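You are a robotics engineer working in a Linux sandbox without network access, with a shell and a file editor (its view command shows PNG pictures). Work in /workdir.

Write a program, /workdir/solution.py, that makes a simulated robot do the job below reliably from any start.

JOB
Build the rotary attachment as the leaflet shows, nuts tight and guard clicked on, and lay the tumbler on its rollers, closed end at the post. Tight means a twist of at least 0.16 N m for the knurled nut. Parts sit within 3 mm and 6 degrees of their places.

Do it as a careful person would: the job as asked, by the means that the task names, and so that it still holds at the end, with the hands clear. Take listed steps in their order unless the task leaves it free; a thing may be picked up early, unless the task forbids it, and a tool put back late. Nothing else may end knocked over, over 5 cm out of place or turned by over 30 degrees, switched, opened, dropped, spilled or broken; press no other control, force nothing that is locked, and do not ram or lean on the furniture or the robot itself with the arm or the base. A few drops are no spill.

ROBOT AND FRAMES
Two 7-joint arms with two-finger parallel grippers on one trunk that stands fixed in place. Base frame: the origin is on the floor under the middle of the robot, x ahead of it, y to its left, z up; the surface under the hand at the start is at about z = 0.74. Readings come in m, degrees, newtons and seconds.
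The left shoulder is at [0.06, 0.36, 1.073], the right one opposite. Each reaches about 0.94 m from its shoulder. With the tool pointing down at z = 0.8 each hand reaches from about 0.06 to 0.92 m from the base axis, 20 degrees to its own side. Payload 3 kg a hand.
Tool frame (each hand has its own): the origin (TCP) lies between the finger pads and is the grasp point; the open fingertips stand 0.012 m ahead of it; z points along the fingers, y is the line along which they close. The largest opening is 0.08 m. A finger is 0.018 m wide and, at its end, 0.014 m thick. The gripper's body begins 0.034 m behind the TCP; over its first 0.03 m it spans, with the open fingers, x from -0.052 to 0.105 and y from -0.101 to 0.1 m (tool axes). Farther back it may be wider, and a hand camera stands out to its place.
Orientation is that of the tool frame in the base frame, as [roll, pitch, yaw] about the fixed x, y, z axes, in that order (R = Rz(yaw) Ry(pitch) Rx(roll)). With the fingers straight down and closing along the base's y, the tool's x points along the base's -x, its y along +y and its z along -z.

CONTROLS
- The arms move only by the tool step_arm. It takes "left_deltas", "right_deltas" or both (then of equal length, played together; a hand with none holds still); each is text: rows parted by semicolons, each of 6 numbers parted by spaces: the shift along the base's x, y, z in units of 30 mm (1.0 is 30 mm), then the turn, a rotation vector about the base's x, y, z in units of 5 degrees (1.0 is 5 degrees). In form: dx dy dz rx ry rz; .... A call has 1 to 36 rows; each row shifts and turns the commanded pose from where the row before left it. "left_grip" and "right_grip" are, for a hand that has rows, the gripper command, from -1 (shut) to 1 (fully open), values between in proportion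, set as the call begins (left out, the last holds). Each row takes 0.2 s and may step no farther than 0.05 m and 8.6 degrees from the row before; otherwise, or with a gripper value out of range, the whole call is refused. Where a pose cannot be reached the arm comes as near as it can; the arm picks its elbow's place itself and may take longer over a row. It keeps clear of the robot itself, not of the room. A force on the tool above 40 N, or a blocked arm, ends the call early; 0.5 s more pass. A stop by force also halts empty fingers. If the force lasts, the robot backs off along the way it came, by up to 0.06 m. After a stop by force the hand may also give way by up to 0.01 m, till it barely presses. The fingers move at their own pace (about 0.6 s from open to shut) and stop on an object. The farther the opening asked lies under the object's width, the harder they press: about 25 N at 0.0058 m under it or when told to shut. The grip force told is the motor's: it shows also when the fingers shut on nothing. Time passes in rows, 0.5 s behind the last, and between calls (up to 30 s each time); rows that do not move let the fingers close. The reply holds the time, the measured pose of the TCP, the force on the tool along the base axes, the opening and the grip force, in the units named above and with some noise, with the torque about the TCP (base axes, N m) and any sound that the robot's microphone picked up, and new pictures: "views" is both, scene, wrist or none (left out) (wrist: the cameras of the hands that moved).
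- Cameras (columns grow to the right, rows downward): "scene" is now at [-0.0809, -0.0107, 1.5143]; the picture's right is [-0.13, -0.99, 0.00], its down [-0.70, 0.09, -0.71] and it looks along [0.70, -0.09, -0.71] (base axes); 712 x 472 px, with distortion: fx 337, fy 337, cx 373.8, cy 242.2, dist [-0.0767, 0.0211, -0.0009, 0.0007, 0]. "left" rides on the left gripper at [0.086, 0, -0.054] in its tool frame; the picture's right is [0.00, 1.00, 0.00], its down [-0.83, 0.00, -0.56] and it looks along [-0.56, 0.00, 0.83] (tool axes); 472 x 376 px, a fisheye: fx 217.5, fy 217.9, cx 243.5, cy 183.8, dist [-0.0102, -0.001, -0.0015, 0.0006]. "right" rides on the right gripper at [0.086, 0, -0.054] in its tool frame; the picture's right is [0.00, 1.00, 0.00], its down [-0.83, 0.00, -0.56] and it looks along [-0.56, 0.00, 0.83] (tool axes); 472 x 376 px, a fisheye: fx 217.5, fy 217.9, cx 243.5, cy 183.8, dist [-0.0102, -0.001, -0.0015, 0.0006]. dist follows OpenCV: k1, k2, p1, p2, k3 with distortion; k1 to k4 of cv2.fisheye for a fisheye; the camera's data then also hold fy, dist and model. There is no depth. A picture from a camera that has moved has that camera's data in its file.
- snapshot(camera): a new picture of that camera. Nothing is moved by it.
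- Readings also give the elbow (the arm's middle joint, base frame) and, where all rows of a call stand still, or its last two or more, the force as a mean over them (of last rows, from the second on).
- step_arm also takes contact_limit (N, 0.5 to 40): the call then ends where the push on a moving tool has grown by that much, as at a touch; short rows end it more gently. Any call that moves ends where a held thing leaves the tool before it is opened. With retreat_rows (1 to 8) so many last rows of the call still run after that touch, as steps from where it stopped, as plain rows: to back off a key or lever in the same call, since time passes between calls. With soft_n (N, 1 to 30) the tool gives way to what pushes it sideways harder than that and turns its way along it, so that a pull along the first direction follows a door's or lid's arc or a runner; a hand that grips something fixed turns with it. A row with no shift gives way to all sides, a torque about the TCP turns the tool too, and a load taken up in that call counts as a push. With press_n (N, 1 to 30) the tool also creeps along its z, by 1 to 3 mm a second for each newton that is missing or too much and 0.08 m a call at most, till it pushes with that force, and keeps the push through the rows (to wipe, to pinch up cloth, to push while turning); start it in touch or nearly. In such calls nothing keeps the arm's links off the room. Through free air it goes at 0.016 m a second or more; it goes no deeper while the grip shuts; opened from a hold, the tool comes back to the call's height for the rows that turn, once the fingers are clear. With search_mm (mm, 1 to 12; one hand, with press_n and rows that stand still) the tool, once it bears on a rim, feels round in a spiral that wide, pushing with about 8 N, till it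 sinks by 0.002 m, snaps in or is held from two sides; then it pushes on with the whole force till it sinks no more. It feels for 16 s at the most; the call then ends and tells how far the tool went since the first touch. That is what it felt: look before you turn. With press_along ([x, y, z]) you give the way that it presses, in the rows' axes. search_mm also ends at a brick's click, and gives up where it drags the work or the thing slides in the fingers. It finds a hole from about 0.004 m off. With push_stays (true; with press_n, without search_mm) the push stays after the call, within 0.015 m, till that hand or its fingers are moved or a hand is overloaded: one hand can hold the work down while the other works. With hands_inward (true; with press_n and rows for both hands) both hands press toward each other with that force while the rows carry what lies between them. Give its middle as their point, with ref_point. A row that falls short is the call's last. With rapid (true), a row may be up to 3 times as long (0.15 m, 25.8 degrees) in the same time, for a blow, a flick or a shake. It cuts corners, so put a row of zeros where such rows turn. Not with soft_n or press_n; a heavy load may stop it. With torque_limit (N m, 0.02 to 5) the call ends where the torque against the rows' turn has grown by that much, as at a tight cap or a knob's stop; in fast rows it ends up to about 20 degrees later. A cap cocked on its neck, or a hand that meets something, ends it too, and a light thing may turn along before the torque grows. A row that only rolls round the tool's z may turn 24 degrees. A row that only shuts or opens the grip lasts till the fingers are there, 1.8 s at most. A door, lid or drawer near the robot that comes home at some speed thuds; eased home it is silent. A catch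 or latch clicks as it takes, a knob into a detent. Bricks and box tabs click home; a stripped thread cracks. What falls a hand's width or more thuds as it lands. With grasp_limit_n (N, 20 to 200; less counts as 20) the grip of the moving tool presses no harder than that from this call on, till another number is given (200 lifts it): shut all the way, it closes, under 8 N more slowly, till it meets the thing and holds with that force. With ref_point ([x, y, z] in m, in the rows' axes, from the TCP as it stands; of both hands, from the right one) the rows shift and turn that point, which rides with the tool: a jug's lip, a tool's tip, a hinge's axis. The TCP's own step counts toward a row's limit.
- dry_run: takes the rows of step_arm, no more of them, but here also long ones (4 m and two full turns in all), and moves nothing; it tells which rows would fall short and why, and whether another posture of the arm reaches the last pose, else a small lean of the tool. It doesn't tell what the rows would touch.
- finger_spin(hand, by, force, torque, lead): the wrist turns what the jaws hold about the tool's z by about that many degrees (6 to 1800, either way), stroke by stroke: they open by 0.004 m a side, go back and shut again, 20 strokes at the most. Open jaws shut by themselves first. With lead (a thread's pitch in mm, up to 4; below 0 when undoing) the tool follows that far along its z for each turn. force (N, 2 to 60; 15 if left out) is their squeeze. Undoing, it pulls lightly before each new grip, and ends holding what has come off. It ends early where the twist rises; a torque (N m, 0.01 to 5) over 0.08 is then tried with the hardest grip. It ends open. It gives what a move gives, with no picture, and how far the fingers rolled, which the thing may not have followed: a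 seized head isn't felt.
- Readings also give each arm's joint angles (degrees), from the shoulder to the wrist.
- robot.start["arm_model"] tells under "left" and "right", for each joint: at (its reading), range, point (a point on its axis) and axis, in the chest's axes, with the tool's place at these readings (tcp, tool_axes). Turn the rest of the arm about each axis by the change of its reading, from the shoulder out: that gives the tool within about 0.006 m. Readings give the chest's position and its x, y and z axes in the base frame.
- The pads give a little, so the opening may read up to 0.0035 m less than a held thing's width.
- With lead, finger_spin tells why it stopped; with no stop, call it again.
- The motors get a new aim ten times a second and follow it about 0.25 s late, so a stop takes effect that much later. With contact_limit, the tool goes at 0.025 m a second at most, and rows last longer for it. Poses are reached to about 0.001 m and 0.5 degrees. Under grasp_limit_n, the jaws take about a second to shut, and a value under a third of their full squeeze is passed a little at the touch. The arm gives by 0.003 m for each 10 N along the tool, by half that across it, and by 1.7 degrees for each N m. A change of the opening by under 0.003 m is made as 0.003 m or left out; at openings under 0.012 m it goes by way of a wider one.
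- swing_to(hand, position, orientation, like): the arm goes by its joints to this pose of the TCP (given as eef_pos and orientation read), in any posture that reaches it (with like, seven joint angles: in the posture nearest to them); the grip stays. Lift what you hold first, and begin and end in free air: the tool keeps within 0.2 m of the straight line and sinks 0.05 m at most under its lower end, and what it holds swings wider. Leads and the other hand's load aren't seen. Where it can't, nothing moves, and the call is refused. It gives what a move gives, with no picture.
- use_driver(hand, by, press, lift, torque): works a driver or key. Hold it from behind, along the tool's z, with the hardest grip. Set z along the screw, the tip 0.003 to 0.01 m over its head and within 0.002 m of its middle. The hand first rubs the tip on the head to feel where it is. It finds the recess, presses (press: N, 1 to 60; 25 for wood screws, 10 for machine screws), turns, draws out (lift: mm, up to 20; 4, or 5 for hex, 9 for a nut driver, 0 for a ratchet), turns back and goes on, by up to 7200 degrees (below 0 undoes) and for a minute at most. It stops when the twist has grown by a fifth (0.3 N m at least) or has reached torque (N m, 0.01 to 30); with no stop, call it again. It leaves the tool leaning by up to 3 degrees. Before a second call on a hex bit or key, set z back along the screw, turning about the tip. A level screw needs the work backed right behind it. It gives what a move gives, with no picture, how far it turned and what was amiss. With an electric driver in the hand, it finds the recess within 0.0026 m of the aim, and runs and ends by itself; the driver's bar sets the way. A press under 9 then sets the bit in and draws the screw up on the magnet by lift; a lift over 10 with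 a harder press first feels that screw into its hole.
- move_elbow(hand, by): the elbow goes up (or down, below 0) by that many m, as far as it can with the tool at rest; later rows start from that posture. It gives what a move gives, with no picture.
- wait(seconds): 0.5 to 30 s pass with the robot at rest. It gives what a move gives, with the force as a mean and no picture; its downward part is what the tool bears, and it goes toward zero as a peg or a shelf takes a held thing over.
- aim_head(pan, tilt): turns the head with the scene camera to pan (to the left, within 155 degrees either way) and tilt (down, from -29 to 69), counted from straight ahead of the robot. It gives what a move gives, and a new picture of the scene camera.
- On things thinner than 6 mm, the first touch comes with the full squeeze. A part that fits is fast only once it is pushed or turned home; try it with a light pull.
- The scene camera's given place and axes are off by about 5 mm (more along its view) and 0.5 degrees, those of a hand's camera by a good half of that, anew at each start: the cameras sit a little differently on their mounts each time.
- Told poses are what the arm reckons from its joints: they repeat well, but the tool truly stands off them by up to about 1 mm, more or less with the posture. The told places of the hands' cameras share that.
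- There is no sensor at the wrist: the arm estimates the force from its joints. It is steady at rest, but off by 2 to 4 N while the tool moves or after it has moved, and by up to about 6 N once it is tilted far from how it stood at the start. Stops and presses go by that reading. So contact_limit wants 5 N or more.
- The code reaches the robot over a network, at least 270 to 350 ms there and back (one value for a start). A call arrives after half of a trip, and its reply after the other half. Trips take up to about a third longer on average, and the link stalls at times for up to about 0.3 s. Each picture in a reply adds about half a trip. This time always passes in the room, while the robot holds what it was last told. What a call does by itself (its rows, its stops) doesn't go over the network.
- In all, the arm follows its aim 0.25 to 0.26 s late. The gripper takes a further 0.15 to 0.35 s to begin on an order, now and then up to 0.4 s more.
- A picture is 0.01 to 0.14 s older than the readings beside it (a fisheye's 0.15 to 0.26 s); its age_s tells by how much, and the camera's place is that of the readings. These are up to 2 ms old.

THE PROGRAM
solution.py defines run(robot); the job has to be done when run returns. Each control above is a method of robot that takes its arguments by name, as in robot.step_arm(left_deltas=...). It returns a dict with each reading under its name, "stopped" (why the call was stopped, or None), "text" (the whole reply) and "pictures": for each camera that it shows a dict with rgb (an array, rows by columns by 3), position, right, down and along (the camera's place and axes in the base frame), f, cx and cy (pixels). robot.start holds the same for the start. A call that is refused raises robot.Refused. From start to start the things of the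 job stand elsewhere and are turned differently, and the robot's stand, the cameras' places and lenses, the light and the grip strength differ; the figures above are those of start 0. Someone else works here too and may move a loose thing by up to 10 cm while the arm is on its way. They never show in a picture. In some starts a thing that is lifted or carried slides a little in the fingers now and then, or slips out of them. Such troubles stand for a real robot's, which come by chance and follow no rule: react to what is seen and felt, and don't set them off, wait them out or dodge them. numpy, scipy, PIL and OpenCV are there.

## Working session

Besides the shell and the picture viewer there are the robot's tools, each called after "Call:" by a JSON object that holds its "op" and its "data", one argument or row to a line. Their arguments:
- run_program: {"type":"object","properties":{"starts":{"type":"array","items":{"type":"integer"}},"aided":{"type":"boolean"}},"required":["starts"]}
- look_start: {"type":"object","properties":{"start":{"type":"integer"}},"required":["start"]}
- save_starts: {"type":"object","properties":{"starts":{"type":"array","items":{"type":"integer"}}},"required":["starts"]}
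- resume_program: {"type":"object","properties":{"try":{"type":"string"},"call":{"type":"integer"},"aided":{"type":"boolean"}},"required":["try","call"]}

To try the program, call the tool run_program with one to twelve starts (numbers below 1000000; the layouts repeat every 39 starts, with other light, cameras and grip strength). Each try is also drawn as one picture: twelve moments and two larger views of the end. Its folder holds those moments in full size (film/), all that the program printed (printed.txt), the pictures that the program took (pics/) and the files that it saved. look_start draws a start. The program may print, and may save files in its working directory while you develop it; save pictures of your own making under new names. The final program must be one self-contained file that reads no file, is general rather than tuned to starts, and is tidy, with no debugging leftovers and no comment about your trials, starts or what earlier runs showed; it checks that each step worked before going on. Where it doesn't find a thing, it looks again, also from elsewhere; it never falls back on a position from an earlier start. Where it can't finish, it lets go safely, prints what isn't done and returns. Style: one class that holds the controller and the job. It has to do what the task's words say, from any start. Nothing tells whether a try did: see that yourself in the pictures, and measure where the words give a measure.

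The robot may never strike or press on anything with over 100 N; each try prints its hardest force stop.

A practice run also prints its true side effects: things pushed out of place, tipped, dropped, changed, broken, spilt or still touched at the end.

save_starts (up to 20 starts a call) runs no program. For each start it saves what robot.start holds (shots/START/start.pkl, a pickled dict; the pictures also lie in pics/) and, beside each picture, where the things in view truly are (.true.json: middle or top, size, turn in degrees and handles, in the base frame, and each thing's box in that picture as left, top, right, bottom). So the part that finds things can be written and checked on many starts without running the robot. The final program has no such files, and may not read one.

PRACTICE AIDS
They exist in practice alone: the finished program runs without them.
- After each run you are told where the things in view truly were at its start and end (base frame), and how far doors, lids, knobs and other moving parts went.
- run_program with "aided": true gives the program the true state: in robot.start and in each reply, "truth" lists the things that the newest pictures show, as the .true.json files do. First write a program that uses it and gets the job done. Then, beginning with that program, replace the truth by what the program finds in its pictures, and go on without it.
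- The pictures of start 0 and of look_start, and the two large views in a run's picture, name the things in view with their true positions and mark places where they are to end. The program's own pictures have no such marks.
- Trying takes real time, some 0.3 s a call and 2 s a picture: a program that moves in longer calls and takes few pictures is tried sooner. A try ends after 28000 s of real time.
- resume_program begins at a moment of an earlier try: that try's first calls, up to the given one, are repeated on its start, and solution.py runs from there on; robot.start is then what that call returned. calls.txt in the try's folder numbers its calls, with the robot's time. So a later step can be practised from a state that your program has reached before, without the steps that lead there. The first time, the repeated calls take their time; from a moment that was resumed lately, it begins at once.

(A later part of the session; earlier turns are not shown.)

```bash
cd /workdir && sed -n 1,290p parts/e_job.py
```

```text
# ----------------------------------------------------------------------------------------- the job

CAMERA_ON_TOOL = np.array([0.086, 0, -0.054]), unit([-0.56, 0, 0.83])
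STAYING = (3 * MM, 3 * MM, 0.5 * MM, 0.0015, 0.0015, 0.03)
ON_PINS = (1 * MM, 1 * MM, 3 * MM, 0.04, 0.04, 0.03)
HOVER = 55 * MM
EMPTY = 6 * MM
NUT_PITCH = 1 * MM
NUT_OPEN, NUT_SOFT = 31 * MM, 19.5 * MM
NUT_TWIST = 0.16


class RotaryBuilder:
    """Drives the two arms through the leaflet's steps. A step that goes wrong raises RuntimeError."""

    def __init__(self, robot):
        self.robot = robot
        self.reply = robot.start
        self.cameras = {}
        self.aims = {hand: self.tool(hand) for hand in HANDS}
        self.things = []
        self.base = None
        self.desk = self.table_top = None
        self.strangers = None
        self.working = None
        self.held = None
        self.heard = ''
        self.setbacks = self.unrest = 0
        self.troubled = False
        self.chance = np.random.default_rng(0)

    def note(self, text):
        print(f'{self.reply["clock"]:6.1f} s  {text}')

    # Moving

    def tool(self, hand):
        turn = Rotation.from_euler('xyz', self.reply[f'{hand}_orientation'], degrees=True)
        return frame(self.reply[f'{hand}_eef_pos'], turn.as_matrix())

    def opening(self, hand):
        return self.reply[f'{hand}_width']

    def anchored(self, hand):
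        """Whether the fingers squeeze something that they do not carry."""
        return self.held is None and self.opening(hand) > 0.01 and self.reply[f'{hand}_gripper_force'] > 3

    def play(self, hand, poses, opening=None, look=False, **options):
        """Steps a hand through poses, a row each. Tells whether it got through without a stop."""
        poses = list(poses)
        poses += poses[-1:] * look
        if opening is not None:
            options[f'{hand}_grip'] = float(np.clip(opening / 0.04 - 1, -1, 1))
        for first in range(0, len(poses), 36):
            path = [self.aims[hand]] + poses[first:first + 36]
            rows = [np.r_[(b[:3, 3] - a[:3, 3]) / 0.03, np.degrees(rotvec(b[:3, :3] @ a[:3, :3].T)) / 5]
                    for a, b in zip(path, path[1:])]
            options[f'{hand}_deltas'] = ';'.join(' '.join(f'{v:.4f}' for v in row) for row in rows)
            if look and first + 36 >= len(poses):
                options['views'] = 'wrist'
            try:
                self.reply = self.robot.step_arm(**options)
            except self.robot.Refused as refusal:
                raise RuntimeError(f'a move was refused: {refusal}')
            self.heard += str(self.reply.get('heard') or '')
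            self.follow(hand, path, 'contact_limit' in options)
            if self.held:
                self.held.pose = self.tool(hand) @ self.held.in_hand
                if self.opening(hand) < EMPTY:
                    raise RuntimeError(f'the {self.held.kind.name} slipped out of the fingers')
            if self.reply['stopped']:
                return False
        return True

    def follow(self, hand, path, touching):
        """Keeps track of the commanded pose. The tool misses it by a little each time; a clear miss in free air means that it has drifted."""
        tool, aim = self.tool(hand), path[-1]
        miss = tool[:3, 3] - aim[:3, 3]
        if "row's line" in self.reply['text']:
            way = unit(aim[:3, 3] - path[0][:3, 3])
            self.aims[hand] = shifted(aim, way * (miss @ way))
        elif self.reply['stopped'] or 'measured one' in self.reply['text'] or np.linalg.norm(miss) > 0.012:
            self.aims[hand] = tool
        elif np.allclose(path[0], aim) or self.anchored(hand) or (touching and np.linalg.norm(miss) > 1.2 * MM):
            self.aims[hand] = aim
        else:
            turn = cv2.Rodrigues(0.25 * rotvec(tool[:3, :3] @ aim[:3, :3].T))[0]
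            self.aims[hand] = frame(tool[:3, 3] - 0.75 * np.clip(miss, -0.9 * MM, 0.9 * MM), turn @ aim[:3, :3])

    def move(self, hand, pose, pace=0.045, **options):
        return self.play(hand, blend(hand, self.aims[hand], pose, pace), **options)

    def grip(self, hand, opening, rows=1):
        self.play(hand, [self.aims[hand]] * rows, opening)

    def home_in(self, hand, *poses):
        """Moves slowly through some poses nearby."""
        stops = [self.aims[hand], *poses]
        if not self.play(hand, [pose for a, b in zip(stops, stops[1:]) for pose in blend(hand, a, b, 0.02)]):
            raise RuntimeError(f'the {hand} hand was stopped: {self.reply["stopped"]}')

    def others(self, *excepted):
        return [thing for thing in self.things if all(thing is not other for other in excepted)]

    def ground(self, *without):
        return terrain(self.others(self.held, *without), self.strangers)

    def travel(self, hand, goal, opening=None, look=False):
        """Takes a hand up, over everything on the way, and down to a pose."""
        if self.working not in (None, hand):
            self.park(self.working)
        self.working = hand
        start = self.aims[hand]
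        points = np.vstack(hand_points(round(max(self.opening(hand), opening or 0) / MM)))
        if self.held:
            points = np.vstack([points, carry(self.held.in_hand, self.held.kind.skin)])
        corners = [start, goal]
        if np.linalg.norm(goal[:2, 3] - start[:2, 3]) > 6 * MM or np.linalg.norm(rotvec(goal[:3, :3] @ start[:3, :3].T)) > 0.1:
            track, ground = np.array([start] + blend(hand, start, goal, 0.012)), self.ground()
            room = np.minimum(headroom(ground.clear, spread_over(track, points)) - 15 * MM,
                              headroom(ground.far, posture(hand, track)[0]) - WRIST_RADIUS)
            if room.min() < 0:
                level = (track[:, 2, 3] - room).max()
                corners[1:1] = [shifted(pose, (level - pose[2, 3]) * Z) for pose in corners if pose[2, 3] < level]
        path = [pose for a, b in zip(corners, corners[1:]) for pose in blend(hand, a, b)]
        if not self.play(hand, path, opening, look):
            raise RuntimeError(f'the {hand} hand was stopped on its way: {self.reply["stopped"]}')
        if np.linalg.norm(self.tool(hand)[:3, 3] - goal[:3, 3]) > 0.01:
            raise RuntimeError(f'the {hand} hand did not get to its place')
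        if self.raise_elbow(hand):
            self.play(hand, [goal], look=look)

    def raise_elbow(self, hand):
        """Brings the elbow back up if it has swung aside, as it does bit by bit when the wrist turns. Tells whether it had."""
        if abs(self.reply[f'{hand}_joint angles'][2]) < 24:
            return False
        try:
            self.reply = self.robot.move_elbow(hand=hand, by=0.3)
        except self.robot.Refused:
            return False
        return True

    def rise(self):
        """Takes the working hand straight up, above anything that may stand about unseen."""
        hand = self.working
        if hand and self.aims[hand][2, 3] < TABLE + 0.15:
            self.travel(hand, shifted(self.aims[hand], (TABLE + 0.16 - self.aims[hand][2, 3]) * Z))

    def park(self, hand):
        self.working = hand
        self.travel(hand, frame((0.42, 0.45 * HANDS[hand], 1.0), pointing(0, 0)))
        self.working = None

    # Looking

    def view(self, hand):
        """The newest picture of a hand's camera."""
        if hand not in (self.reply.get('pictures') or {}):
            self.reply = {**self.reply, **self.robot.snapshot(camera=hand)}
        picture, tool = self.reply['pictures'][hand], self.tool(hand)
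        return view_of(picture, self.cameras.setdefault(hand, camera_of(picture, tool)), tool, self.opening(hand))

    def look_at(self, hand, point, yaw, distance=0.28):
        """A view of a point, from as near to the asked side as the arm allows; None if it allows none."""
        tools, costs = [], []
        for turn, lean, away in itertools.product(range(-90, 91, 15), (-15, 0, 15), (1, 1.2, 1.5)):
            R = pointing(yaw + turn, lean)
            tools.append(frame(point - R @ (CAMERA_ON_TOOL[0] + away * distance * CAMERA_ON_TOOL[1]), R))
            costs.append(abs(turn) / 25 + 6 * (away - 1))
        tools = np.array(tools)
        tools[:, 2, 3] = np.maximum(tools[:, 2, 3], TABLE + (0.09 if self.strangers is not None else 0.17))
        costs = costs + rate(hand, np.array([shifted(tool, -0.025 * Z) for tool in tools]), 0.08, self.ground())
        if not np.isfinite(costs.min()):
            return None
        self.travel(hand, tools[costs.argmin()], None if self.held else 0.08, look=True)
        return self.view(hand)

    def recognise(self, thing, views):
        """Fits a loose thing to views, in its look-alike poses too. Tells whether they show it; if not, it keeps its pose."""
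        others = self.others(thing)
        fits = [thing_of(thing.kind, thing.pose @ twin) for twin in [np.eye(4)] + thing.kind.twins * (not thing.sure)]
        for guess in fits:
            locate(guess, views, others, NEAR_SPANS)
        best = clearest(guess for guess in fits if guess is fits[0] or outdoes(views, guess, fits[0], others))
        distance, turn = mismatch(thing.kind, thing.pose, best.pose)
        shown = best.quality > CONVINCING * (0.7 if distance < 3 * MM and turn < 5 else 1)
        thing.pose, thing.quality = best.pose if shown else thing.pose, best.quality
        return shown

    def confirm(self, thing, views=None):
        """Brings a loose thing's pose up to date; it is sought anew if it is gone. Tells whether the given views were enough."""
        if views and self.recognise(thing, views):
            return True
        if not ((views := self.look_around(thing)) and self.recognise(thing, views)):
            self.note(f'the {thing.kind.name} is not where it was; looking for it')
            self.things, strangers = self.others(thing), self.strangers
            self.strangers = relief_of([thing], strangers)
            found = self.hunt(thing.kind, middle(thing))
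            self.strangers = cleared(strangers, found)
        return False

    def believable(self, thing, views):
        """Whether a find is well inside two of the views, and not inside some known thing."""
        seen = sum(sample(open_field(view), project(view, middle(thing))) > 0.5 for view in views)
        rivals = [other for other in self.things if other.kind.seats and thing.kind.seats]
        return thing.quality > CONVINCING and seen > 1 and not any(overlap(thing, other) for other in rivals)

    def identify(self, kind, guess, views, thorough):
        """The thing that a rough guess leads to in the views, one way round or the other."""
        symmetric = abs(guess[2, 2]) > 0.9 and len(kind.turns) > 1
        tried = [thing_of(kind, turned(guess, rot(Z, flip), carry(guess, kind.core))) for flip in ((0,) if symmetric else (0, 180))]
        for thing in tried:
            locate(thing, views, self.things, (10, 6, 4), thorough)
            if thing.quality > 0.6 * CONVINCING:
                locate(thing, views, self.things, (4, 2.5, 1.5), thorough)
        return clearest(tried)

    def seek(self, kind, views, wanted, area=AREA, thorough=False):
        """Up to so many things of a kind that these views show and that are not known yet, best first."""
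        def enough(things):
            return sum(thing.quality > CERTAIN for thing in things) >= wanted

        found = []
        for up in kind.rests:
            for rank, guess in enumerate(itertools.islice(scan(kind, up, views, self.things, area, self.table_top), wanted + 4)):
                best = self.identify(kind, guess, views, thorough)
                if kind is MOTOR and rank < 3 and best.quality < CERTAIN:
                    best = clearest([best, self.identify(kind, best_coloured(kind, guess, views, self.things), views, thorough)])
                best.quality, best.up = best.quality - 0.04 * (up is not kind.rests[0]), up
                if self.believable(best, views):
                    rivals = [other for other in found if overlap(best, other)]
                    if all(other.quality < best.quality for other in rivals):
                        found = [other for other in found if not overlap(best, other)] + [best]
                if enough(thing for thing in found if thing.up is up):
                    break
            if enough(found) and not (kind.loose or thorough):
                break
        return sorted(found, key=lambda thing: -thing.quality)[:wanted]

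    def look_around(self, thing):
        """Two near views of a thing, from different sides."""
        point = middle(thing)
        return [view for yaw in (-45, 45) if (view := self.look_at(self.hand_for(point[1]), point, yaw, 0.18))]

    def hand_for(self, y):
        return 'left' if y > 0.1 or (y > -0.1 and self.working == 'left') else 'right'

    def hunt(self, kind, near):
        """Looks for one more thing of a kind: from several sides around a point, then all over the table."""
        around = np.clip([(near[i] - 0.18, near[i] + 0.18) for i in (0, 1)], *np.transpose(AREA)[..., None])
        rounds = [(around, [(near[0], near[1], yaw) for yaw in (0, 70, -70)])]
        for y in sorted((-0.25, 0.05, 0.35), key=lambda y: abs(y - near[1])):
            rounds.append((AREA, [(x, y, yaw) for x, yaw in ((0.6, 45), (0.85, 0), (0.7, -45))]))
        self.rise()
        for area, stops in rounds:
            views = []
            for x, y, yaw in stops:
                views += filter(None, [self.look_at(self.hand_for(y), np.array([x, y, TABLE]), yaw)])
                for thing in self.seek(kind, views, 2, area, thorough=True) if len(views) > 1 else ():
                    if thing.quality > CERTAIN or yaw < 0:
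                        self.things.append(thing)
                        if self.recognise(thing, self.look_around(thing) or views) and thing.quality > CONVINCING:
                            self.strangers = cleared(self.strangers, thing)
                            return thing
                        self.things.pop()
        raise RuntimeError(f'no {kind.name} was found')

    def unexplained(self, near):
        """The middle of the unknown thing on the desk that is nearest to a point; that point if there is none."""
        _, _, sizes, centres = cv2.connectedComponentsWithStats(((self.strangers > TABLE + 5 * MM) & self.desk).astype(np.uint8))
        places = [np.r_[MAP_CORNER + centre[::-1] * MM, TABLE] for centre in centres[1:][sizes[1:, -1] > 150]]
        return min(places, key=lambda place: np.linalg.norm(place - near), default=near)

    def round_up(self, kind):
        """Looks for a thing of a kind if one is missing. Tells whether all are known."""
        if self.missing(kind):
            self.hunt(kind, self.unexplained(self.base.pose[:3, 3]))
        return not self.missing(kind)

    def survey(self):
        """Finds the base and maps the table around it."""
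        views = [self.view(hand) for hand in HANDS]
        further = [(hand, np.array([x, 0.15 * side, TABLE])) for x in (0.75, 0.6, 0.9) for hand, side in HANDS.items()]
        while not self.find_base(views):
            if not further:
                raise RuntimeError('the base was not found')
            views += filter(None, [self.look_at(*further.pop(0), 0, 0.4)])
        self.map_table(self.tour())
        return True
```

```bash
cd /workdir && sed -n 290,560p parts/e_job.py
```

```text
    def tour(self):
        """Views of the table from all sides of the base."""
        stations = {'right': (((-0.02, -0.30), 0), ((-0.02, -0.12), 80), ((-0.12, -0.12), 40), ((-0.04, -0.05), -15)),
                    'left': (((0.04, 0.30), 0), ((-0.12, 0.30), 20), ((-0.10, 0.10), -85), ((-0.03, 0.08), 0))}
        return [view for hand in sorted(stations, key=lambda hand: hand != self.working) for offset, yaw in stations[hand]
                if (view := self.look_at(hand, self.base.pose[:3, 3] + (*offset, 0), yaw))]

    def find_base(self, views):
        ways = [thing_of(BASE, guess @ frame(turn=rot(Z, flip)))
                for guess in itertools.islice(scan(BASE, Z, views, [], AREA), 1) for flip in (0, 180)]
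        for way in ways:
            fit([way], views, [], [RESTING], spans=(12, 8, 5, 3))
        ways = [way for way in ways if way.quality > 0.2]
        if ways:
            self.base = clearest(ways)
            self.things = [self.base]
        return bool(ways)

    def find_leaflet(self, views):
        """Finds the leaflet, which leans behind the base and faces the robot, so as to keep clear of it."""
        behind = (self.base.pose[0, 3] + 0.06, AREA[0][1] + 0.05), AREA[1]
        ways = [thing_of(LEAFLET, guess @ frame(turn=rot(Z, 180 * (guess[0, 0] < 0))))
                for guess in itertools.islice(scan(LEAFLET, Z, views, self.things, behind), 4)]
        for way in ways:
            fit([way], views, self.things, [RESTING], spans=(12, 8, 6, 4, 2.5, 1.5))
        self.things += sorted((way for way in ways if way.quality > 0.7 * CONVINCING), key=lambda way: -way.quality)[:1]

    def map_table(self, views):
        """Calibrates the hand cameras on the base, then finds the parts and whatever else stands about."""
        cameras = list(self.cameras.values())
        self.find_base(views)
        fit(self.things, views, [], [RESTING], spans=(8, 6, 4, 2.5, 1.5), cameras=cameras)
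        if self.base.quality < CONVINCING:
            raise RuntimeError('the base was not recognised')
        self.find_leaflet(views)
        self.desk, self.table_top = table_outlines(views, self.base.pose[1, 3])
        for kind in (TRAY, ROLLER, TUMBLER, MOTOR, GUARD, BAR, POST, BLOCK, NUT):
            for thing in self.seek(kind, views, len(kind.seats) or 1):
                thing.sure = thing.quality > CERTAIN and thing.up is kind.rests[0] and kind is not NUT
                self.things.append(thing)
        for roller in self.loose(ROLLER):
            if roller.pose[2, 3] > TABLE + 0.018:
                yaw = math.degrees(math.atan2(roller.pose[1, 2], roller.pose[0, 2]))
                self.things.append(thing_of(CRADLE, frame((*roller.pose[:2, 3], TABLE), rot(Z, yaw))))
        for tray in self.loose(TRAY):
            ends = [side * carry(inverse(tray.pose), middle(thing))[1] for kind, side in ((BAR, 1), (POST, -1)) for thing in self.loose(kind)]
            tray.pose = tray.pose @ frame(turn=rot(Z, 180 * (sum(ends) < 0)))
        sure = [thing for thing in self.things if any(thing.kind is kind for kind in (BASE, TRAY, BLOCK, MOTOR, GUARD, POST))]
        fit(sure, views, self.things, [RESTING] * len(sure), spans=(2.5, 1.5), cameras=cameras)
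        self.fill_in(views)

    def take_stock(self):
        """Finds all loose parts anew, since one that falls may knock others."""
        self.rise()
        views = self.tour()
        self.sight_base(views)
        for thing in self.loose():
            was = thing.pose
            if not self.recognise(thing, views):
                self.things = self.others(thing)
            elif np.all(np.less(mismatch(thing.kind, was, thing.pose), (3 * MM, 8))):
                thing.pose = was
        self.fill_in(views)

    def fill_in(self, views):
        """Seeks the missing parts in any pose, maps what remains as obstacles and has a near look at the finds."""
        known = len(self.things)
        for kind in ORDER:
            self.things += self.seek(kind, views, self.missing(kind), thorough=True) if self.missing(kind) else []
        self.strangers = carve(views, self.things, self.desk, self.table_top)
        for thing in self.things[known:]:
            if not (self.recognise(thing, self.look_around(thing) or views) and thing.quality > CONVINCING):
                self.things, self.strangers = self.others(thing), relief_of([thing], self.strangers)

    def missing(self, kind):
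        return max(0, len(kind.seats) - sum(thing.kind is kind for thing in self.things))

    def loose(self, kind=None):
        return [thing for thing in self.things if thing.seat is None and (thing.kind is kind if kind else thing.kind.seats)]

    def seated(self, kind=None):
        return [thing for thing in self.things if thing.seat is not None and (kind is None or thing.kind is kind)]

    def assembly(self, parts, pose):
        """The base with some of its parts, as one thing that stands level at a pose."""
        shape = BASE.shape + [moved(solid, thing.seat) for thing in parts for solid in thing.kind.shape]
        yaw = math.degrees(math.atan2(pose[1, 0], pose[0, 0]))
        return Record(kind=Record(shape=shape, middle=BASE.middle), pose=frame((*pose[:2, 3], TABLE), rot(Z, yaw)))

    def sight_base(self, views, search=True):
        """Brings the place of the base, and of all that sits on it, up to date. Tells whether the views show it."""
        fixed = [thing for thing in self.seated() if not thing.kind.round]
        whole = self.assembly(fixed, self.base.pose)
        fit([whole], views, self.others(self.base, *fixed), [STAYING], (8, 5, 3, 1.5))
        if search and whole.quality < 1.1 * CONVINCING:
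            offsets = [step * np.array([math.cos(a), math.sin(a), 0]) for step in (0.012, 0.03, 0.06) for a in range(6)]
            guesses = [shifted(self.base.pose, offset) for offset in [0, *offsets]]
            guesses += [guess @ frame(turn=rot(Z, flip)) for flip in (0, 180)
                        for guess in itertools.islice(scan(BASE, Z, views, [], AREA), 1)]
            for guess in guesses:
                other = self.assembly(self.seated(), guess)
                for spans in ((25, 16, 12, 8), (8, 5, 3, 1.5)):
                    fit([other], views, self.others(self.base, *self.seated()), [RESTING], spans)
                whole = clearest([whole, other])
                if whole.quality > CERTAIN:
                    break
        if whole.quality < (0.9 if search else 0.65) * CONVINCING:
            return False
        self.base.pose, self.base.quality = whole.pose, whole.quality
        for thing in self.seated():
            thing.pose = self.base.pose @ thing.seat
        return True

    def track_base(self, hand):
        """Sights the base in the newest view, or else from farther off. Tells whether the hand stayed where it was."""
        if self.sight_base([self.view(hand)]):
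            return True
        self.note('the base is not where it was; looking for it')
        views = []
        for yaw in (0, 50, -50):
            views += filter(None, [self.look_at(hand, self.base.pose[:3, 3], yaw, 0.33)])
            if len(views) > 1 and self.sight_base(views):
                return False
        raise RuntimeError('the base was not found')

    def sight_held(self, view):
        """Finds how the held thing sits in the fingers: as it was taken, unless the view clearly shows otherwise."""
        thing, others = self.held, self.others(self.held)
        best = pinched(thing, thing.taken, view, others)
        for twin in thing.kind.twins * (not thing.sure):
            guess = pinched(thing, thing.taken @ twin, view, others)
            best = guess if outdoes([view], guess, best, others) else best
        thing.quality = best.quality
        if best.quality < 0.8 * CONVINCING:
            raise RuntimeError(f'the {thing.kind.name} is not seen clearly in the fingers')
        thing.pose, thing.taken, thing.in_hand = best.pose, best.taken, inverse(view.tool) @ best.pose

    # Planning

    def leg(self, hand, thing, ground, picks, spots, rests, **options):
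        """The cheapest way for a hand to take a thing to one of some spots, given what the grasps and the spots cost."""
        grasps = grasps_of(thing.kind)
        costs, tools = grasp_costs(hand, thing.kind, spots, PUT_SPARE, ground, picks[0][0] + grasps.cost, **options)
        spot, grasp = np.unravel_index((costs + rests[:, None]).argmin(), costs.shape)
        return Record(cost=costs[spot, grasp] + rests[spot] + 0.3 * (self.working not in (None, hand)), hand=hand, thing=thing,
                      ground=ground, grip=grasps.tool[grasp], width=grasps.width[grasp], target=spots[spot], rest=rests[spot],
                      tools=[picks[1][0, grasp], tools[spot, grasp]], stops=[], rough=False)

    def picks(self, thing, ground):
        """For each hand, the grasps on a thing as it lies. When a step drags on, chance makes others come first."""
        noise = self.unrest * self.chance.random(len(grasps_of(thing.kind).cost))
        return {hand: grasp_costs(hand, thing.kind, [thing.pose], ground.spare, ground, noise) for hand in HANDS}

    def hop(self, thing, ground, picks, stops):
        """The cheapest leg to a stopover."""
        leg = cheapest(self.leg(hand, thing, ground, picks[hand], *stop, ease=True, tries=12) for hand in HANDS for stop in stops)
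        if ground.slack and leg.cost > 12 + min((costs.min() for _, costs in stops), default=np.inf):
            leg = cheapest([leg, *self.fetches(thing, ground, stops)])
        leg.stops = stops
        return leg

    def fetches(self, thing, ground, stops):
        """Yields legs that take a thing any old how, from where no square grasp has room."""
        for hand in HANDS:
            for (cost, tool, width), (spots, rests) in itertools.product(rough_grips(hand, thing, ground), stops):
                grip = inverse(thing.pose) @ tool
                costs, tools = holds(hand, thing.kind, spots, grip[None], np.array([width]), PUT_SPARE, ground, ease=True)
                spot = np.argmin(costs[:, 0] + rests)
                yield Record(cost=cost + costs[spot, 0] + rests[spot] + 4 + self.unrest * self.chance.random(), hand=hand, thing=thing,
                             ground=ground, grip=grip, width=width, target=spots[spot], rest=rests[spot], tools=[tool, tools[spot, 0]], rough=True)

    def route(self, thing, goal, ground, stops):
        """The first leg of the cheapest way to a goal: straight there, or by way of stopovers."""
        picks, extra = self.picks(thing, ground), np.array([turning_cost(thing.kind, thing.pose)])
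        best = cheapest(self.leg(hand, thing, ground, picks[hand], [goal], extra) for hand in HANDS)
        for thorough, enough in ((False, HOP_COST + 2), (True, 22)):
            if best.cost > enough and (ground.slack or np.isfinite([costs for costs, _ in picks.values()]).any()):
                best = cheapest([best, self.hop(thing, ground, picks, stops(thorough))])
        return best

    def grounds(self):
        """Ways to map the table without some things, ever more daring, with a cost for the risk."""
        return ((0, self.ground), (7, lambda *without: tight(self.ground(*without))),
                (25, lambda *without: tight(terrain(self.others(*without), None))))

    def finals(self, kind, goal):
        """For each hand, what each grasp costs at a goal, if need be after other parts have made way."""
        return {hand: np.min([grasp_costs(hand, kind, [goal], PUT_SPARE, ground(*without), risk + toll)[0][0]
                              for risk, ground in self.grounds() for toll, without in ((0, ()), (10, self.loose()))], 0) for hand in HANDS}

    def aside(self, thing, plan=None):
        """A leg that takes a thing off the base and away from where work is to be done, above all that of a plan."""
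        kind = thing.kind
        work = [middle(other) for other in self.loose() if other is not thing]
        work = np.array(work + [carry(self.base.pose, (u * MM, 0, 0)) for u in ROWS * 2 + (-113,)])
        allowed = self.desk & (relief_of([self.base]) == np.float32(TABLE))
        if plan:
            allowed &= ~in_the_way(plan, TABLE + np.ptp(kind.skin @ kind.rests[0]))

        def dislike(places):
            nearness = np.maximum(0, 1 - np.linalg.norm(places[:, None, :2] - work[:, :2], axis=2) / 0.18) ** 2
            return 12 * nearness.sum(1) + 2 * distance_from(middle(thing))(places) + 15 * np.maximum(0, places[:, 0] - 0.78)

        ups = kind.rests[:1] if angle(thing.pose[2, :3], kind.rests[0]) < 30 else kind.rests
        stops = stopovers(kind, ups, self.finals(kind, self.base.pose @ kind.seats[-1]), self.ground(), allowed, dislike, most=14)
        best = cheapest(())
        for risk, ground in self.grounds()[:2] if stops else ():
            if np.isinf(best.cost):
                best = self.hop(thing, ground(thing), self.picks(thing, ground(thing)), stops)
                best.cost += risk + HOP_COST - min(costs.min() for _, costs in stops)
        return best

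    def clear_plan(self, solve, kind):
        """What solve(ground maker) plans, unless a loose part should make way first: then the leg that moves it."""
        best, spare = cheapest(()), [thing for thing in self.loose() if thing.kind is not kind]
        for risk, ground in self.grounds():
            if best.cost > risk + 4:
                best = cheapest([best, dearer(solve(ground), risk)])
            if best.cost > risk + HOP_COST + 5 and spare:
                free = solve(lambda *without: ground(*without, *spare))
                if free.cost + risk + HOP_COST + 3 < best.cost:
                    blockers = [thing for thing in spare if np.isinf(rate(free.hand, np.array(free.tools), free.width + free.ground.spare / 2, ground(
                        free.thing, *(other for other in spare if other is not thing)))).any()]
                    for thing in blockers:
                        after = cheapest([solve(lambda *without: ground(*without, thing)), dearer(free, 8 * (len(blockers) - 1))])
                        best = cheapest([best, dearer(self.aside(thing, after), after.cost + risk + 1)])
        if np.isinf(best.cost):
            raise RuntimeError(f'no hand has room for the {kind.name}')
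        return best

    def plan(self, kind, goal):
        """The next leg toward having one of the loose things of a kind at a goal. Whatever lies on the base goes first."""
        for thing in self.loose(kind) if self.setbacks in (2, 5) else ():
            self.confirm(thing)
        if not self.loose(kind):
            self.round_up(kind)
        strays = [thing for thing in self.loose() if gap(BASE.sign, carry(inverse(self.base.pose), middle(thing)) * [1, 1, 0] + 0.01 * Z) < 0]
        for thing in strays:
            if thing.kind is not kind and self.setbacks < 4 and np.isfinite((leg := self.aside(thing)).cost):
                return leg
        things = [thing for thing in strays if thing.kind is kind and self.setbacks < 4] or self.loose(kind)

        @lru_cache(None)
        def stops(thorough):
            dislike = distance_from(np.array([0.68, np.clip((middle(things[0])[1] + goal[1, 3]) / 2, -0.05, 0.15)]))
            ups, hops = (kind.rests, 3) if thorough else (kind.rests[:1], 1)
            return stopovers(kind, ups, self.finals(kind, goal), self.ground(), self.desk, dislike, hops)

        def solve(ground):
            best = cheapest(())
            for thing in sorted(things, key=lambda t: np.linalg.norm(middle(t) - goal[:3, 3])):
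                if best.cost > HOP_COST + 2:
                    best = cheapest([best, self.route(thing, goal, ground(thing), stops)])
            return best

        return self.clear_plan(solve, kind)

    def stroke(self, nut, ground):
        """The best clockwise stroke on a seated nut, long and with a deep grip: a hand and its tool poses, ten degrees apart."""
        grasps, options = grasps_of(NUT), []
        for hand, (grip, cost) in itertools.product(HANDS, zip(grasps.tool, grasps.cost)):
            if grip[2, 2] < -0.75:
                tools = np.array([frame(nut.pose[:3, 3], rot(Z, -yaw)) @ grip for yaw in range(0, 720, 10)])
                able = np.tile(np.isfinite(rate(hand, tools[:36], NUT_OPEN, ground) + crowding(tools[:36], NUT_SOFT, ground)), 2)
                first, count = max(((i, np.argmin(np.r_[able[i:i + 28], False])) for i in range(36)), key=lambda run: run[1])
                cost = 2 * cost + (25 / (count - 1) if count > 3 else np.inf) + 6 * (1 + grip[2, 2]) + 0.3 * (hand != self.working)
                options.append(Record(cost=cost, hand=hand, thing=nut, ground=ground, width=0.026, tools=list(tools[first:first + count]),
                                      grip=inverse(nut.pose) @ tools[first], sweep=10 * (count - 1)))
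        return cheapest(options)
```

```bash
cd /workdir && cat parts/f_job.py; cat dev/z_dev.py; cat build.sh
```

```text
    # Handling

    def take(self, leg):
        """Looks at a thing from just above and grips it. Tells False if it lay otherwise than the leg needs."""
        hand, thing, kind = leg.hand, leg.thing, leg.thing.kind
        grip, width, tool = leg.grip, leg.width, leg.tools[0]
        opening = min(width + leg.ground.spare, 0.08)
        expected = thing.pose = tool @ inverse(grip)
        hover = max(HOVER, carry(thing.pose, kind.skin)[:, 2].max() + 0.008 - lowest(tool[None], opening)[0])
        self.travel(hand, shifted(tool, hover * way_out(tool)), opening, look=True)
        if not self.confirm(thing, [self.view(hand)]):
            return False
        tools = np.array([shifted(thing.pose @ grip, lift * way_out(tool)) for lift in (0, MM, 2 * MM)])
        roomy = np.isfinite(rate(hand, tools, opening, tight(leg.ground)))
        if not (roomy.any() and np.all(np.less(mismatch(kind, expected, thing.pose), (0.01, 15)))):
            return False
        tool = tools[roomy.argmax()]
        grip = inverse(thing.pose) @ tool
        self.home_in(hand, shifted(tool, (hover - 0.02) * way_out(tool)))
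        if not self.move(hand, tool, 0.007, contact_limit=9) and self.tool(hand)[2, 3] > tool[2, 3] + 2 * MM:
            raise RuntimeError(f'the fingers met something on the way down to the {kind.name}')
        self.grip(hand, 0)
        slack = (inverse(self.tool(hand)) @ tool)[:3, 3] * [1, 0, 1]
        if leg.rough and self.opening(hand) > EMPTY:
            width, square = self.opening(hand), squared(kind, grip, self.opening(hand))
            grip = grip if square is None else square
        if not width - 3.5 * MM < self.opening(hand) < width + 2 * MM:
            raise RuntimeError(f'the fingers did not close on the {kind.name} as they should')
        thing.in_hand = thing.taken = shifted(inverse(grip), slack)
        thing.width, thing.home, thing.square = width, thing.pose, not leg.rough
        up = way_out(tool) @ tool[:3, :3]
        thing.axes, self.held = np.array([np.cross(Y, up), Y, up]).T, thing
        return True

    def let_go(self, hand):
        """Opens the fingers a little and draws them up, for a look at what they held."""
        self.held = None
        self.grip(hand, min(self.opening(hand) + PUT_SPARE + 0.5 * MM, 0.08))
        tool = self.aims[hand]
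        if not self.move(hand, shifted(tool, HOVER * way_out(tool)), 0.025, look=True):
            raise RuntimeError(f'the {hand} hand was stopped as it let go: {self.reply["stopped"]}')
        return self.view(hand)

    def put_away(self, hand, stops):
        """Sets the held thing down on the best of some stopovers or, if it is not held fit for them, anywhere else."""
        thing, ground, near = self.held, self.ground(), distance_from(np.array([0.68, 0.1 * HANDS[hand]]))
        anywhere = [(spots, 50 + 5 * rank + near(np.array(spots)[:, :3, 3])) for rank, up in enumerate(thing.kind.rests)
                    if (spots := free_spots(thing.kind, up, ground, self.desk, near))]
        ways = []
        for (spots, rests), (risk, margins) in itertools.product(stops + anywhere, ((0, ground), (4, tight(ground)))):
            costs, tools = holds(hand, thing.kind, spots, inverse(thing.in_hand)[None], np.array([thing.width]), PUT_SPARE, margins, ease=True)
            best = np.argmin(costs[:, 0] + rests)
            ways.append(Record(cost=costs[best, 0] + rests[best] + risk, tool=tools[best, 0], spot=spots[best]))
        way = cheapest(ways)
        if np.isinf(way.cost):
            raise RuntimeError(f'there is no place to put the {thing.kind.name} down')
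        self.travel(hand, shifted(way.tool, 0.015 * Z))
        self.move(hand, shifted(way.tool, -0.5 * MM * Z), 0.005, contact_limit=6)
        square = thing.square and mismatch(thing.kind, way.tool @ thing.in_hand, way.spot)[1] < 3
        view, thing.pose, thing.sure = self.let_go(hand), way.spot, thing.sure and square
        self.confirm(thing, [view] if square else None)

    def shift(self, leg):
        """Moves a thing to a spot on the table."""
        if self.take(leg):
            self.put_away(leg.hand, leg.stops)

    def insert(self, leg):
        """Carries the held thing over its place, lines it up by sight and lowers it there."""
        hand, thing, kind, ground = leg.hand, self.held, self.held.kind, leg.ground
        opening = thing.width + PUT_SPARE
        tool = hold(hand, kind, leg.target, inverse(thing.in_hand), opening, ground)
        if tool is None:
            raise RuntimeError(f'the {kind.name} cannot go to its place as it is held')
        seat = inverse(self.base.pose) @ tool @ thing.in_hand
        entry = shifted(seat, kind.entry)
        points = carry(self.base.pose @ entry, kind.skin)
        high, gate = 8 * MM - headroom(ground.near, points), 3 * MM - headroom(ground.close, points)

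        def aim(place, lift):
            return shifted(self.base.pose @ place @ inverse(thing.in_hand), lift * Z)

        def check_room():
            if np.isinf(rate(hand, aim(seat, MM)[None], opening, tight(terrain(self.others(thing), None), 1.4))[0]):
                raise RuntimeError(f'the hand has no room to bring the {kind.name} home as it is held')

        top = max(carry(other.pose, other.kind.skin)[:, 2].max() for other in [self.base, *self.seated()])
        for first in (max(high, top + 8 * MM - points[:, 2].min()), high):
            for lift in (first, high, high, high):
                self.travel(hand, aim(entry, lift), look=True)
                self.sight_held(self.view(hand))
                stayed = self.track_base(hand)
                check_room()
                if stayed and mismatch(kind, thing.pose, shifted(self.base.pose @ entry, high * Z))[0] < 6 * MM:
                    break
            else:
                raise RuntimeError(f'the {kind.name} cannot be lined up with its place')
            self.home_in(hand, aim(entry, high - 2 * MM), aim(entry, gate))
            if kind is TUMBLER:
                self.move(hand, aim(seat, gate), 0.004, contact_limit=6)
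            if self.lower(hand, aim(entry if kind is NUT else seat, -0.5 * MM)[2, 3]):
                return seat
            self.move(hand, shifted(self.tool(hand), (aim(entry, high)[2, 3] - self.tool(hand)[2, 3]) * Z), 0.02)
        raise RuntimeError(f'the {kind.name} does not go in')

    def lower(self, hand, height):
        """Lowers the held thing till the tool is at a height. Tells whether it can be let go there.

        Held up on a pin's tip, it is rubbed round till it drops on. A block that binds halfway down its
        long pin slides home by itself.
        """
        for tried, radius in enumerate((2.5, 3.5, 2.5, 4.5, None)):
            start = self.aims[hand]
            self.move(hand, shifted(start, (height - start[2, 3]) * Z), 0.007, contact_limit=7)
            short = self.tool(hand)[2, 3] - height
            if short < 2.5 * MM or radius is None or self.held.kind is TUMBLER:
                return short < 3.5 * MM
            if self.held.kind is BLOCK and tried and 15 * MM < short < 33 * MM:
                return True
            self.note(f'the {self.held.kind.name} is held up {short / MM:.0f} mm above its place')
            start, times = self.aims[hand], np.linspace(0, 1, 23)
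            swirl = radius * np.minimum(1, np.minimum(1.6 * times, 8 - 8 * times)) * np.exp(17j * times)
            depths = np.minimum(2.5 + 3.5 * times, short / MM + 1)
            rub = [shifted(start, np.array([side.real, side.imag, -depth]) * MM) for side, depth in zip(swirl, depths)]
            self.play(hand, rub, contact_limit=30)
            self.play(hand, [frame(self.tool(hand)[:3, 3], start[:3, :3])])

    def sits(self, thing, seat, views, within):
        """Whether the views show a thing in its seat; its pose is brought up to date either way."""
        thing.pose = self.base.pose @ seat
        self.sight_base(views)
        seen = Record(kind=thing.kind, pose=self.base.pose @ seat)
        fit([seen], views, self.others(thing), [ON_PINS], (10, 6, 4, 2.5, 1.5))
        distance, turn = mismatch(thing.kind, seen.pose, self.base.pose @ seat)
        thing.pose, thing.quality, thing.off = seen.pose, seen.quality, distance
        return seen.quality > 0.85 * CONVINCING and distance < within and turn < 5

    def check(self, thing, seat, view):
        """Whether a thing sits in its seat, by the view at hand or else by a look from two sides."""
        return self.sits(thing, seat, [view], 2.5 * MM) or self.sits(thing, seat, self.look_around(thing), 3.5 * MM)

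    def recover(self):
        """Brings the working hand back to being empty and clear after a step went wrong."""
        hand, thing = self.working, self.held
        if hand is None:
            return
        if thing is None:
            self.let_go(hand)
        elif self.opening(hand) < EMPTY:
            self.held, self.things = None, self.others(thing)
            self.take_stock()
            if self.missing(thing.kind):
                self.hunt(thing.kind, self.unexplained(middle(thing)))
        else:
            self.put_away(hand, [([thing.home], np.array([53]))])

    # The leaflet's steps

    def persist(self, step, patience):
        """Repeats a step until it tells that it is done, recovering from so many setbacks. Tells whether it got done."""
        self.setbacks = 0
        for attempt in range(patience + 10):
            self.unrest = self.setbacks + max(0, attempt - 4) / 2
            try:
                if self.troubled:
                    self.recover()
                    self.troubled = False
                if step():
                    return True
            except (RuntimeError, ValueError) as trouble:
                self.note(trouble)
                self.setbacks, self.troubled = self.setbacks + 1, True
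                if self.setbacks > patience:
                    break
        return False

    def mount(self, kind, seat):
        """Does one leg of bringing a loose thing of a kind into a seat. Tells whether it now sits there."""
        leg = self.plan(kind, self.base.pose @ shifted(seat, kind.entry * (kind is NUT)))
        if leg.stops:
            self.shift(leg)
        elif self.take(leg):
            thing, leg.target, self.heard = self.held, self.base.pose @ seat, ''
            place = self.insert(leg)
            if self.check(thing, shifted(place, kind.entry * (kind is NUT)), self.let_go(leg.hand)):
                thing.seat, thing.pose = place, self.base.pose @ place
                thing.fast, thing.thread = kind is not NUT and kind is not GUARD, kind.entry[2]
                return True
            self.note(f'the {kind.name} does not sit in its place')
            self.confirm(thing)
        return False

    def twist(self, stroke, squeeze, degrees, step, **options):
        """Grips the nut, turns it clockwise, lets go and turns the hand back. Tells whether the turn was made in full."""
        hand, nut = stroke.hand, stroke.thing
        start = shifted(nut.pose @ stroke.grip, nut.thread * Z)
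        quick = 22 if start[2, 2] < -0.99 else 11

        def after(turn):
            return shifted(turned(start, rot(Z, -turn), nut.pose[:3, 3]), -min(nut.thread, turn / 360 * NUT_PITCH) * Z)

        if np.linalg.norm(start[:3, 3] - self.aims[hand][:3, 3]) > 0.5 * MM:
            self.home_in(hand, start)
        self.grip(hand, squeeze)
        if not 0.019 < self.opening(hand) < 0.0245:
            raise RuntimeError('the fingers did not close on the nut as they should')
        turns = np.linspace(0, degrees, math.ceil(degrees / min(step, quick)) + 2)[1:]
        free = self.play(hand, map(after, turns), rapid=step > 8, **options)
        if self.opening(hand) < 0.019:
            raise RuntimeError('the fingers slid off the nut')
        self.grip(hand, NUT_OPEN)
        made = degrees / 2 - math.degrees(rotvec(self.aims[hand][:3, :3] @ after(degrees / 2)[:3, :3].T)[2])
        made = float(np.clip(made, 0, degrees))
        sunk = min(nut.thread, made / 360 * NUT_PITCH)
        way_back = [shifted(turned(start, rot(Z, -turn), nut.pose[:3, 3]), -sunk * Z)
                    for turn in np.linspace(made, 0, math.ceil(made / quick) + 2)[1:]]
        nut.thread -= sunk
        if not self.play(hand, way_back, look=True, rapid=True):
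            raise RuntimeError(f'the {hand} hand was stopped over the nut: {self.reply["stopped"]}')
        if not self.sight_base([self.view(hand)], search=False):
            raise RuntimeError('the base has moved under the hand')
        return free

    def tighten(self, nut):
        """Runs a nut down its stud, pulls it up with the hardest grip and tries whether it resists the twist asked for."""
        while (stroke := self.clear_plan(lambda ground: self.stroke(nut, ground(nut)), NUT)).thing is not nut:
            self.shift(stroke)
        hand, sweep, was = stroke.hand, stroke.sweep, nut.pose
        self.travel(hand, shifted(nut.pose @ stroke.grip, 0.04 * Z), NUT_OPEN, look=True)
        if not self.track_base(hand) or mismatch(NUT, was, nut.pose)[0] > 8 * MM:
            return False
        start = shifted(nut.pose @ stroke.grip, nut.thread * Z)
        self.home_in(hand, shifted(start, 0.02 * Z))
        if not self.move(hand, start, 0.005, contact_limit=9) and self.tool(hand)[2, 3] > start[2, 3] + 2 * MM:
            raise RuntimeError('the fingers met something on the way down to the nut')
        for _ in range(math.ceil(10 * 360 / sweep)):
            if nut.thread - sweep / 360 * NUT_PITCH > 0.4 * MM:
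                self.twist(stroke, NUT_SOFT, sweep, 22)
            elif not self.twist(stroke, 0, sweep, 11, torque_limit=1.2 * NUT_TWIST):
                break
        for _ in range(4):
            for _ in range(math.ceil(100 / sweep)):
                self.twist(stroke, 0, min(sweep, 100), 8)
            if resists := not self.twist(stroke, 0, min(sweep, 50), 4, torque_limit=1.2 * NUT_TWIST):
                break
        if not self.check(nut, nut.seat, self.let_go(hand)):
            raise RuntimeError('the nut is not down on its bar')
        if not resists:
            raise RuntimeError('the nut does not come tight')
        return True

    def click(self, guard):
        """Presses the guard down with shut fingers until it is heard to take."""
        ground, tips = self.ground(guard), hand_points(0)[0]
        tips = tips[tips[:, 2] > 0.011]
        tools, costs = [], []
        for yaw, lean, across in itertools.product(range(0, 360, 15), (0, 10, 20, 30), (0, 3, -3, 6, -6)):
            spots = tips @ pointing(yaw, lean).T
            contact = spots[spots[:, 2] < spots[:, 2].min() + 0.5 * MM].mean(0)
            tools.append(frame(carry(guard.pose, np.array([across, 0, 52]) * MM) - contact, pointing(yaw, lean)))
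            costs.append(lean / 20 + abs(across) / 10 + self.unrest * self.chance.random())
        costs = {hand: rate(hand, np.array(tools), 0, ground) + costs + 0.3 * (hand != self.working) for hand in HANDS}
        hand = min(HANDS, key=lambda hand: costs[hand].min())
        if np.isinf(costs[hand].min()):
            raise RuntimeError('no hand can press the guard')
        tool = shifted(tools[costs[hand].argmin()], 6 * MM * Z)
        self.travel(hand, shifted(tool, 0.01 * Z), 0)
        self.grip(hand, 0)
        self.home_in(hand, tool)
        self.move(hand, shifted(tool, -(0.022 + 0.004 * self.setbacks) * Z), 0.002, contact_limit=23 + 3 * self.setbacks)
        self.move(hand, shifted(self.tool(hand), HOVER * Z), 0.02)
        self.play(hand, [self.aims[hand]], 0.05, look=True)
        if not self.check(guard, guard.seat, self.view(hand)):
            raise RuntimeError('the guard is not in its place')
        if 'snap' not in self.heard and 'click' not in self.heard:
            raise RuntimeError('the guard did not click')
        return True

    def occupant(self, kind, seat):
        return next((thing for thing in self.seated(kind) if mismatch(kind, thing.seat, seat)[0] < 5 * MM), None)

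    def build(self):
        """Goes through the leaflet's steps, as far as they can be done."""
        if self.strangers is None and not self.persist(self.survey, 2):
            return
        for kind in ORDER:
            self.persist(lambda: self.round_up(kind), 0)
        for kind in ORDER:
            for seat in sorted(kind.seats, key=lambda seat: (seat[0, 3] > 0, -(self.base.pose @ seat)[0, 3])):
                if not self.occupant(kind, seat) and not self.persist(lambda: self.mount(kind, seat), 7):
                    return
                thing, fasten = self.occupant(kind, seat), self.tighten if kind is NUT else self.click
                thing.fast = thing.fast or self.persist(lambda: fasten(thing), 3)
                self.note(f'{kind.name}: ' + ('done' if thing.fast else 'in place, but not fast'))

    def withdraw(self):
        """Takes the working hand out of the way."""
        if self.working:
            self.park(self.working)
        return True

    def report(self):
        """Prints what is not done."""
        left = [f'{kind.name} not {"in place" if thing is None else "fast"}' for kind in ORDER for seat in kind.seats
                if (thing := self.occupant(kind, seat)) is None or not thing.fast]
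        self.note('Not done: ' + ', '.join(left) if left else 'The attachment is built and the tumbler lies on its rollers.')

    def work(self):
        try:
            self.build()
        finally:
            self.troubled = self.troubled or self.held is not None or any(map(self.anchored, HANDS))
            self.persist(self.withdraw, 2)
            self.report()


def run(robot):
    RotaryBuilder(robot).work()


# ---- development layer (not part of the final file)
import pickle, io, os, time, traceback, zlib
KINDS = {k.name: k for k in (BASE, TRAY, LEAFLET, CRADLE) + ORDER}
TRUE = {'rotary base': BASE, 'bearing block': BLOCK, 'stepper motor': MOTOR, 'drive roller': ROLLER, 'keeper bar': BAR,
        'knurled nut': NUT, 'gear guard': GUARD, 'stop post': POST, 'steel tumbler': TUMBLER}
class _P(pickle.Pickler):
    def persistent_id(self, o):
        if isinstance(o, Record) and getattr(o, 'name', None) in KINDS: return o.name
class _U(pickle.Unpickler):
    def persistent_load(self, n): return KINDS[n]
def _dumps(o):
    f = io.BytesIO(); _P(f).dump(o); return f.getvalue()
def read_log(folder):
    out = []
    with open(folder + '/log.pkl', 'rb') as f:
        while True:
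            try: out.append(pickle.load(f))
            except Exception: return out
def reply_of(entry):
    r = dict(entry['reply']); r['pictures'] = {k: {**p, 'rgb': cv2.imdecode(p['rgb'], 1)} for k, p in (r.get('pictures') or {}).items()}; return r
def restore(b, log, n):
    """state as it was when call n had just been asked for"""
    es = [e for e in log if e['n'] <= n]
    vars(b).update(_U(io.BytesIO(es[-1]['state'])).load())
    maps = [e['maps'] for e in es if e['maps']]
    if maps: m = pickle.loads(zlib.decompress(maps[-1])); b.strangers, b.table_top, b.desk = m[0], m[1], m[-1]
    for t in b.things: vars(t).setdefault('sure',False)
    if b.held and not hasattr(b.held, 'taken'): b.held.taken = b.held.in_hand
class Tap:
    def __init__(s, robot): s.r = robot; s.start = robot.start; s.Refused = robot.Refused; s.n = 0; s.sig = None; s.f = open('log.pkl', 'wb'); s.truth = {}
    def write(s, name, kw, reply):
        b = s.b; saved = [(t, vars(t).pop('relief', None)) for t in b.things + [b.held] * bool(b.held)]
        state = _dumps({k: v for k, v in vars(b).items() if k not in ('robot', 'reply', 'strangers', 'table_top', 'desk')})
        for t, r in saved:
            if r is not None: t.relief = r
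        sig = None if b.strangers is None else float(b.strangers.sum(dtype=np.float64))
        maps = zlib.compress(pickle.dumps((b.strangers, b.table_top, b.desk)), 1) if sig != s.sig else None; s.sig = sig
        r = dict(reply); r['pictures'] = {k: {**p, 'rgb': cv2.imencode('.png', np.asarray(p['rgb']))[1]} for k, p in (r.get('pictures') or {}).items()}
        stack = '>'.join(f.name for f in traceback.extract_stack() if f.name in vars(RotaryBuilder) and f.name not in ('build', 'play', 'work', 'persist'))
        pickle.dump(dict(n=s.n, name=name, kw=kw, reply=r, state=state, maps=maps, stack=stack), s.f); s.f.flush()
    def __getattr__(s, name):
        def call(**kw):
            reply = getattr(s.r, name)(**kw); s.n += 1; s.write(name, kw, reply)
            if reply.get('stopped') and 'press_n' not in kw and 'contact_limit' not in kw: s.b.log(f'STOP {reply["stopped"]}')
            return reply
        return call
def true_error(reply, thing):
    T = reply.get('truth') or []; T = T['things'] if isinstance(T, dict) else T
    c = [(middle(thing) - t['centre'], t) for t in T if TRUE.get(t['name']) is thing.kind]
    if not c: return ''
    d, t = min(c, key=lambda e: np.linalg.norm(e[0]))
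    yaw = math.degrees(math.atan2(thing.pose[1, 0], thing.pose[0, 0]))
    return 'err %s yaw %.1f/%s tilt %.1f/%s' % (np.round(d / MM, 1), yaw, t['yaw'], angle(thing.pose[:3, 2], Z), t['tilt'])
class Dev(RotaryBuilder):
    def log(self, text):
        with open('trace.txt', 'a') as f: f.write(f'{self.robot.n:4d} {self.reply["clock"]:6.1f} {text}\n')
    def note(self, text):
        self.log('* %s' % text)
        if isinstance(text, ValueError): self.log(traceback.format_exc())
        if not str(text).endswith((': done','above its place')) and not str(text).startswith('press'): print(f'{self.robot.n} {str(text)[:110]}')
    def tell(self, tag, t): self.log('  %s %s q%.2f %s %s' % (tag, t.kind.name, getattr(t, 'quality', -1), np.round(middle(t) / MM).astype(int), true_error(self.reply, t)))
    def map_table(self, views):
        super().map_table(views)
        for t in self.things:
            if t.kind is not CRADLE: self.tell('map', t)
    def recognise(self, thing, views):
        was = thing.pose; ok = super().recognise(thing, views); d, a = mismatch(thing.kind, was, thing.pose)
        self.tell('see%d(%s moved %.1f %.0f)' % (len(views), ok, d / MM, a), thing); return ok
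    def sight_held(self, view):
        was = self.held.in_hand
        try: super().sight_held(view)
        finally: self.tell('held(slid %s %.1f)' % (np.round((carry(self.held.in_hand, self.held.kind.middle) - carry(was, self.held.kind.middle)) / MM, 1), mismatch(self.held.kind, was, self.held.in_hand)[1]), self.held)
    def sight_base(self, views, **k):
        was = self.base.pose; ok = super().sight_base(views, **k); self.tell('base(%s moved %s %.2f)' % (ok, np.round((self.base.pose - was)[:2, 3] / MM, 1), mismatch(BASE, was, self.base.pose)[1]), self.base); return ok
    def sits(self, thing, seat, views, within):
        ok = super().sits(thing, seat, views, within); self.tell('sits(%s off %.1f)' % (ok, thing.off / MM), thing); return ok
    def take(self, leg):
        self.log('take %s %s %s cost %.1f leans %s tight %d' % (leg.thing.kind.name, leg.hand, 'rough' if leg.rough else 'hop' if leg.stops else 'final', leg.cost, [round(angle(t[:3, 2], -Z)) for t in leg.tools if t is not None], leg.ground.slack))
        return super().take(leg)
def run(robot):
    tap = Tap(robot); b = tap.b = Dev(tap); tap.write('start', {}, robot.start)
    if RESUME:
        restore(b, read_log('/workdir/runs/' + RESUME[0]), RESUME[1] + 1); tap.n = RESUME[1]
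        for c in b.cameras.values(): vars(c).setdefault('mount', frame((0.086,0,-0.054),np.array([[0,1,0],[-0.8267,0,-0.5626],[-0.5626,0,0.8267]]).T))
    try: ENTRY(b)
    except Exception:
        b.log(traceback.format_exc()); print(traceback.format_exc()[-150:])
    print('end', tap.n, 'calls', b.reply['clock'], 's; cpu %.0f' % time.process_time())
ENTRY = lambda b: b.work()
RESUME = None
#!/bin/sh
# ./build.sh            -> dev/sol.py (with dev layer)
# ./build.sh go [extra] -> also solution.py with dev layer (+ extra line);  ./build.sh final -> clean solution.py
cd /workdir && cat parts/[a-y]_*.py dev/z_dev.py > dev/sol.py
if [ "$1" = "go" ]; then cp dev/sol.py solution.py; echo "$2" >> solution.py; fi
if [ "$1" = "final" ]; then cat parts/[a-y]_*.py > solution.py; fi
```

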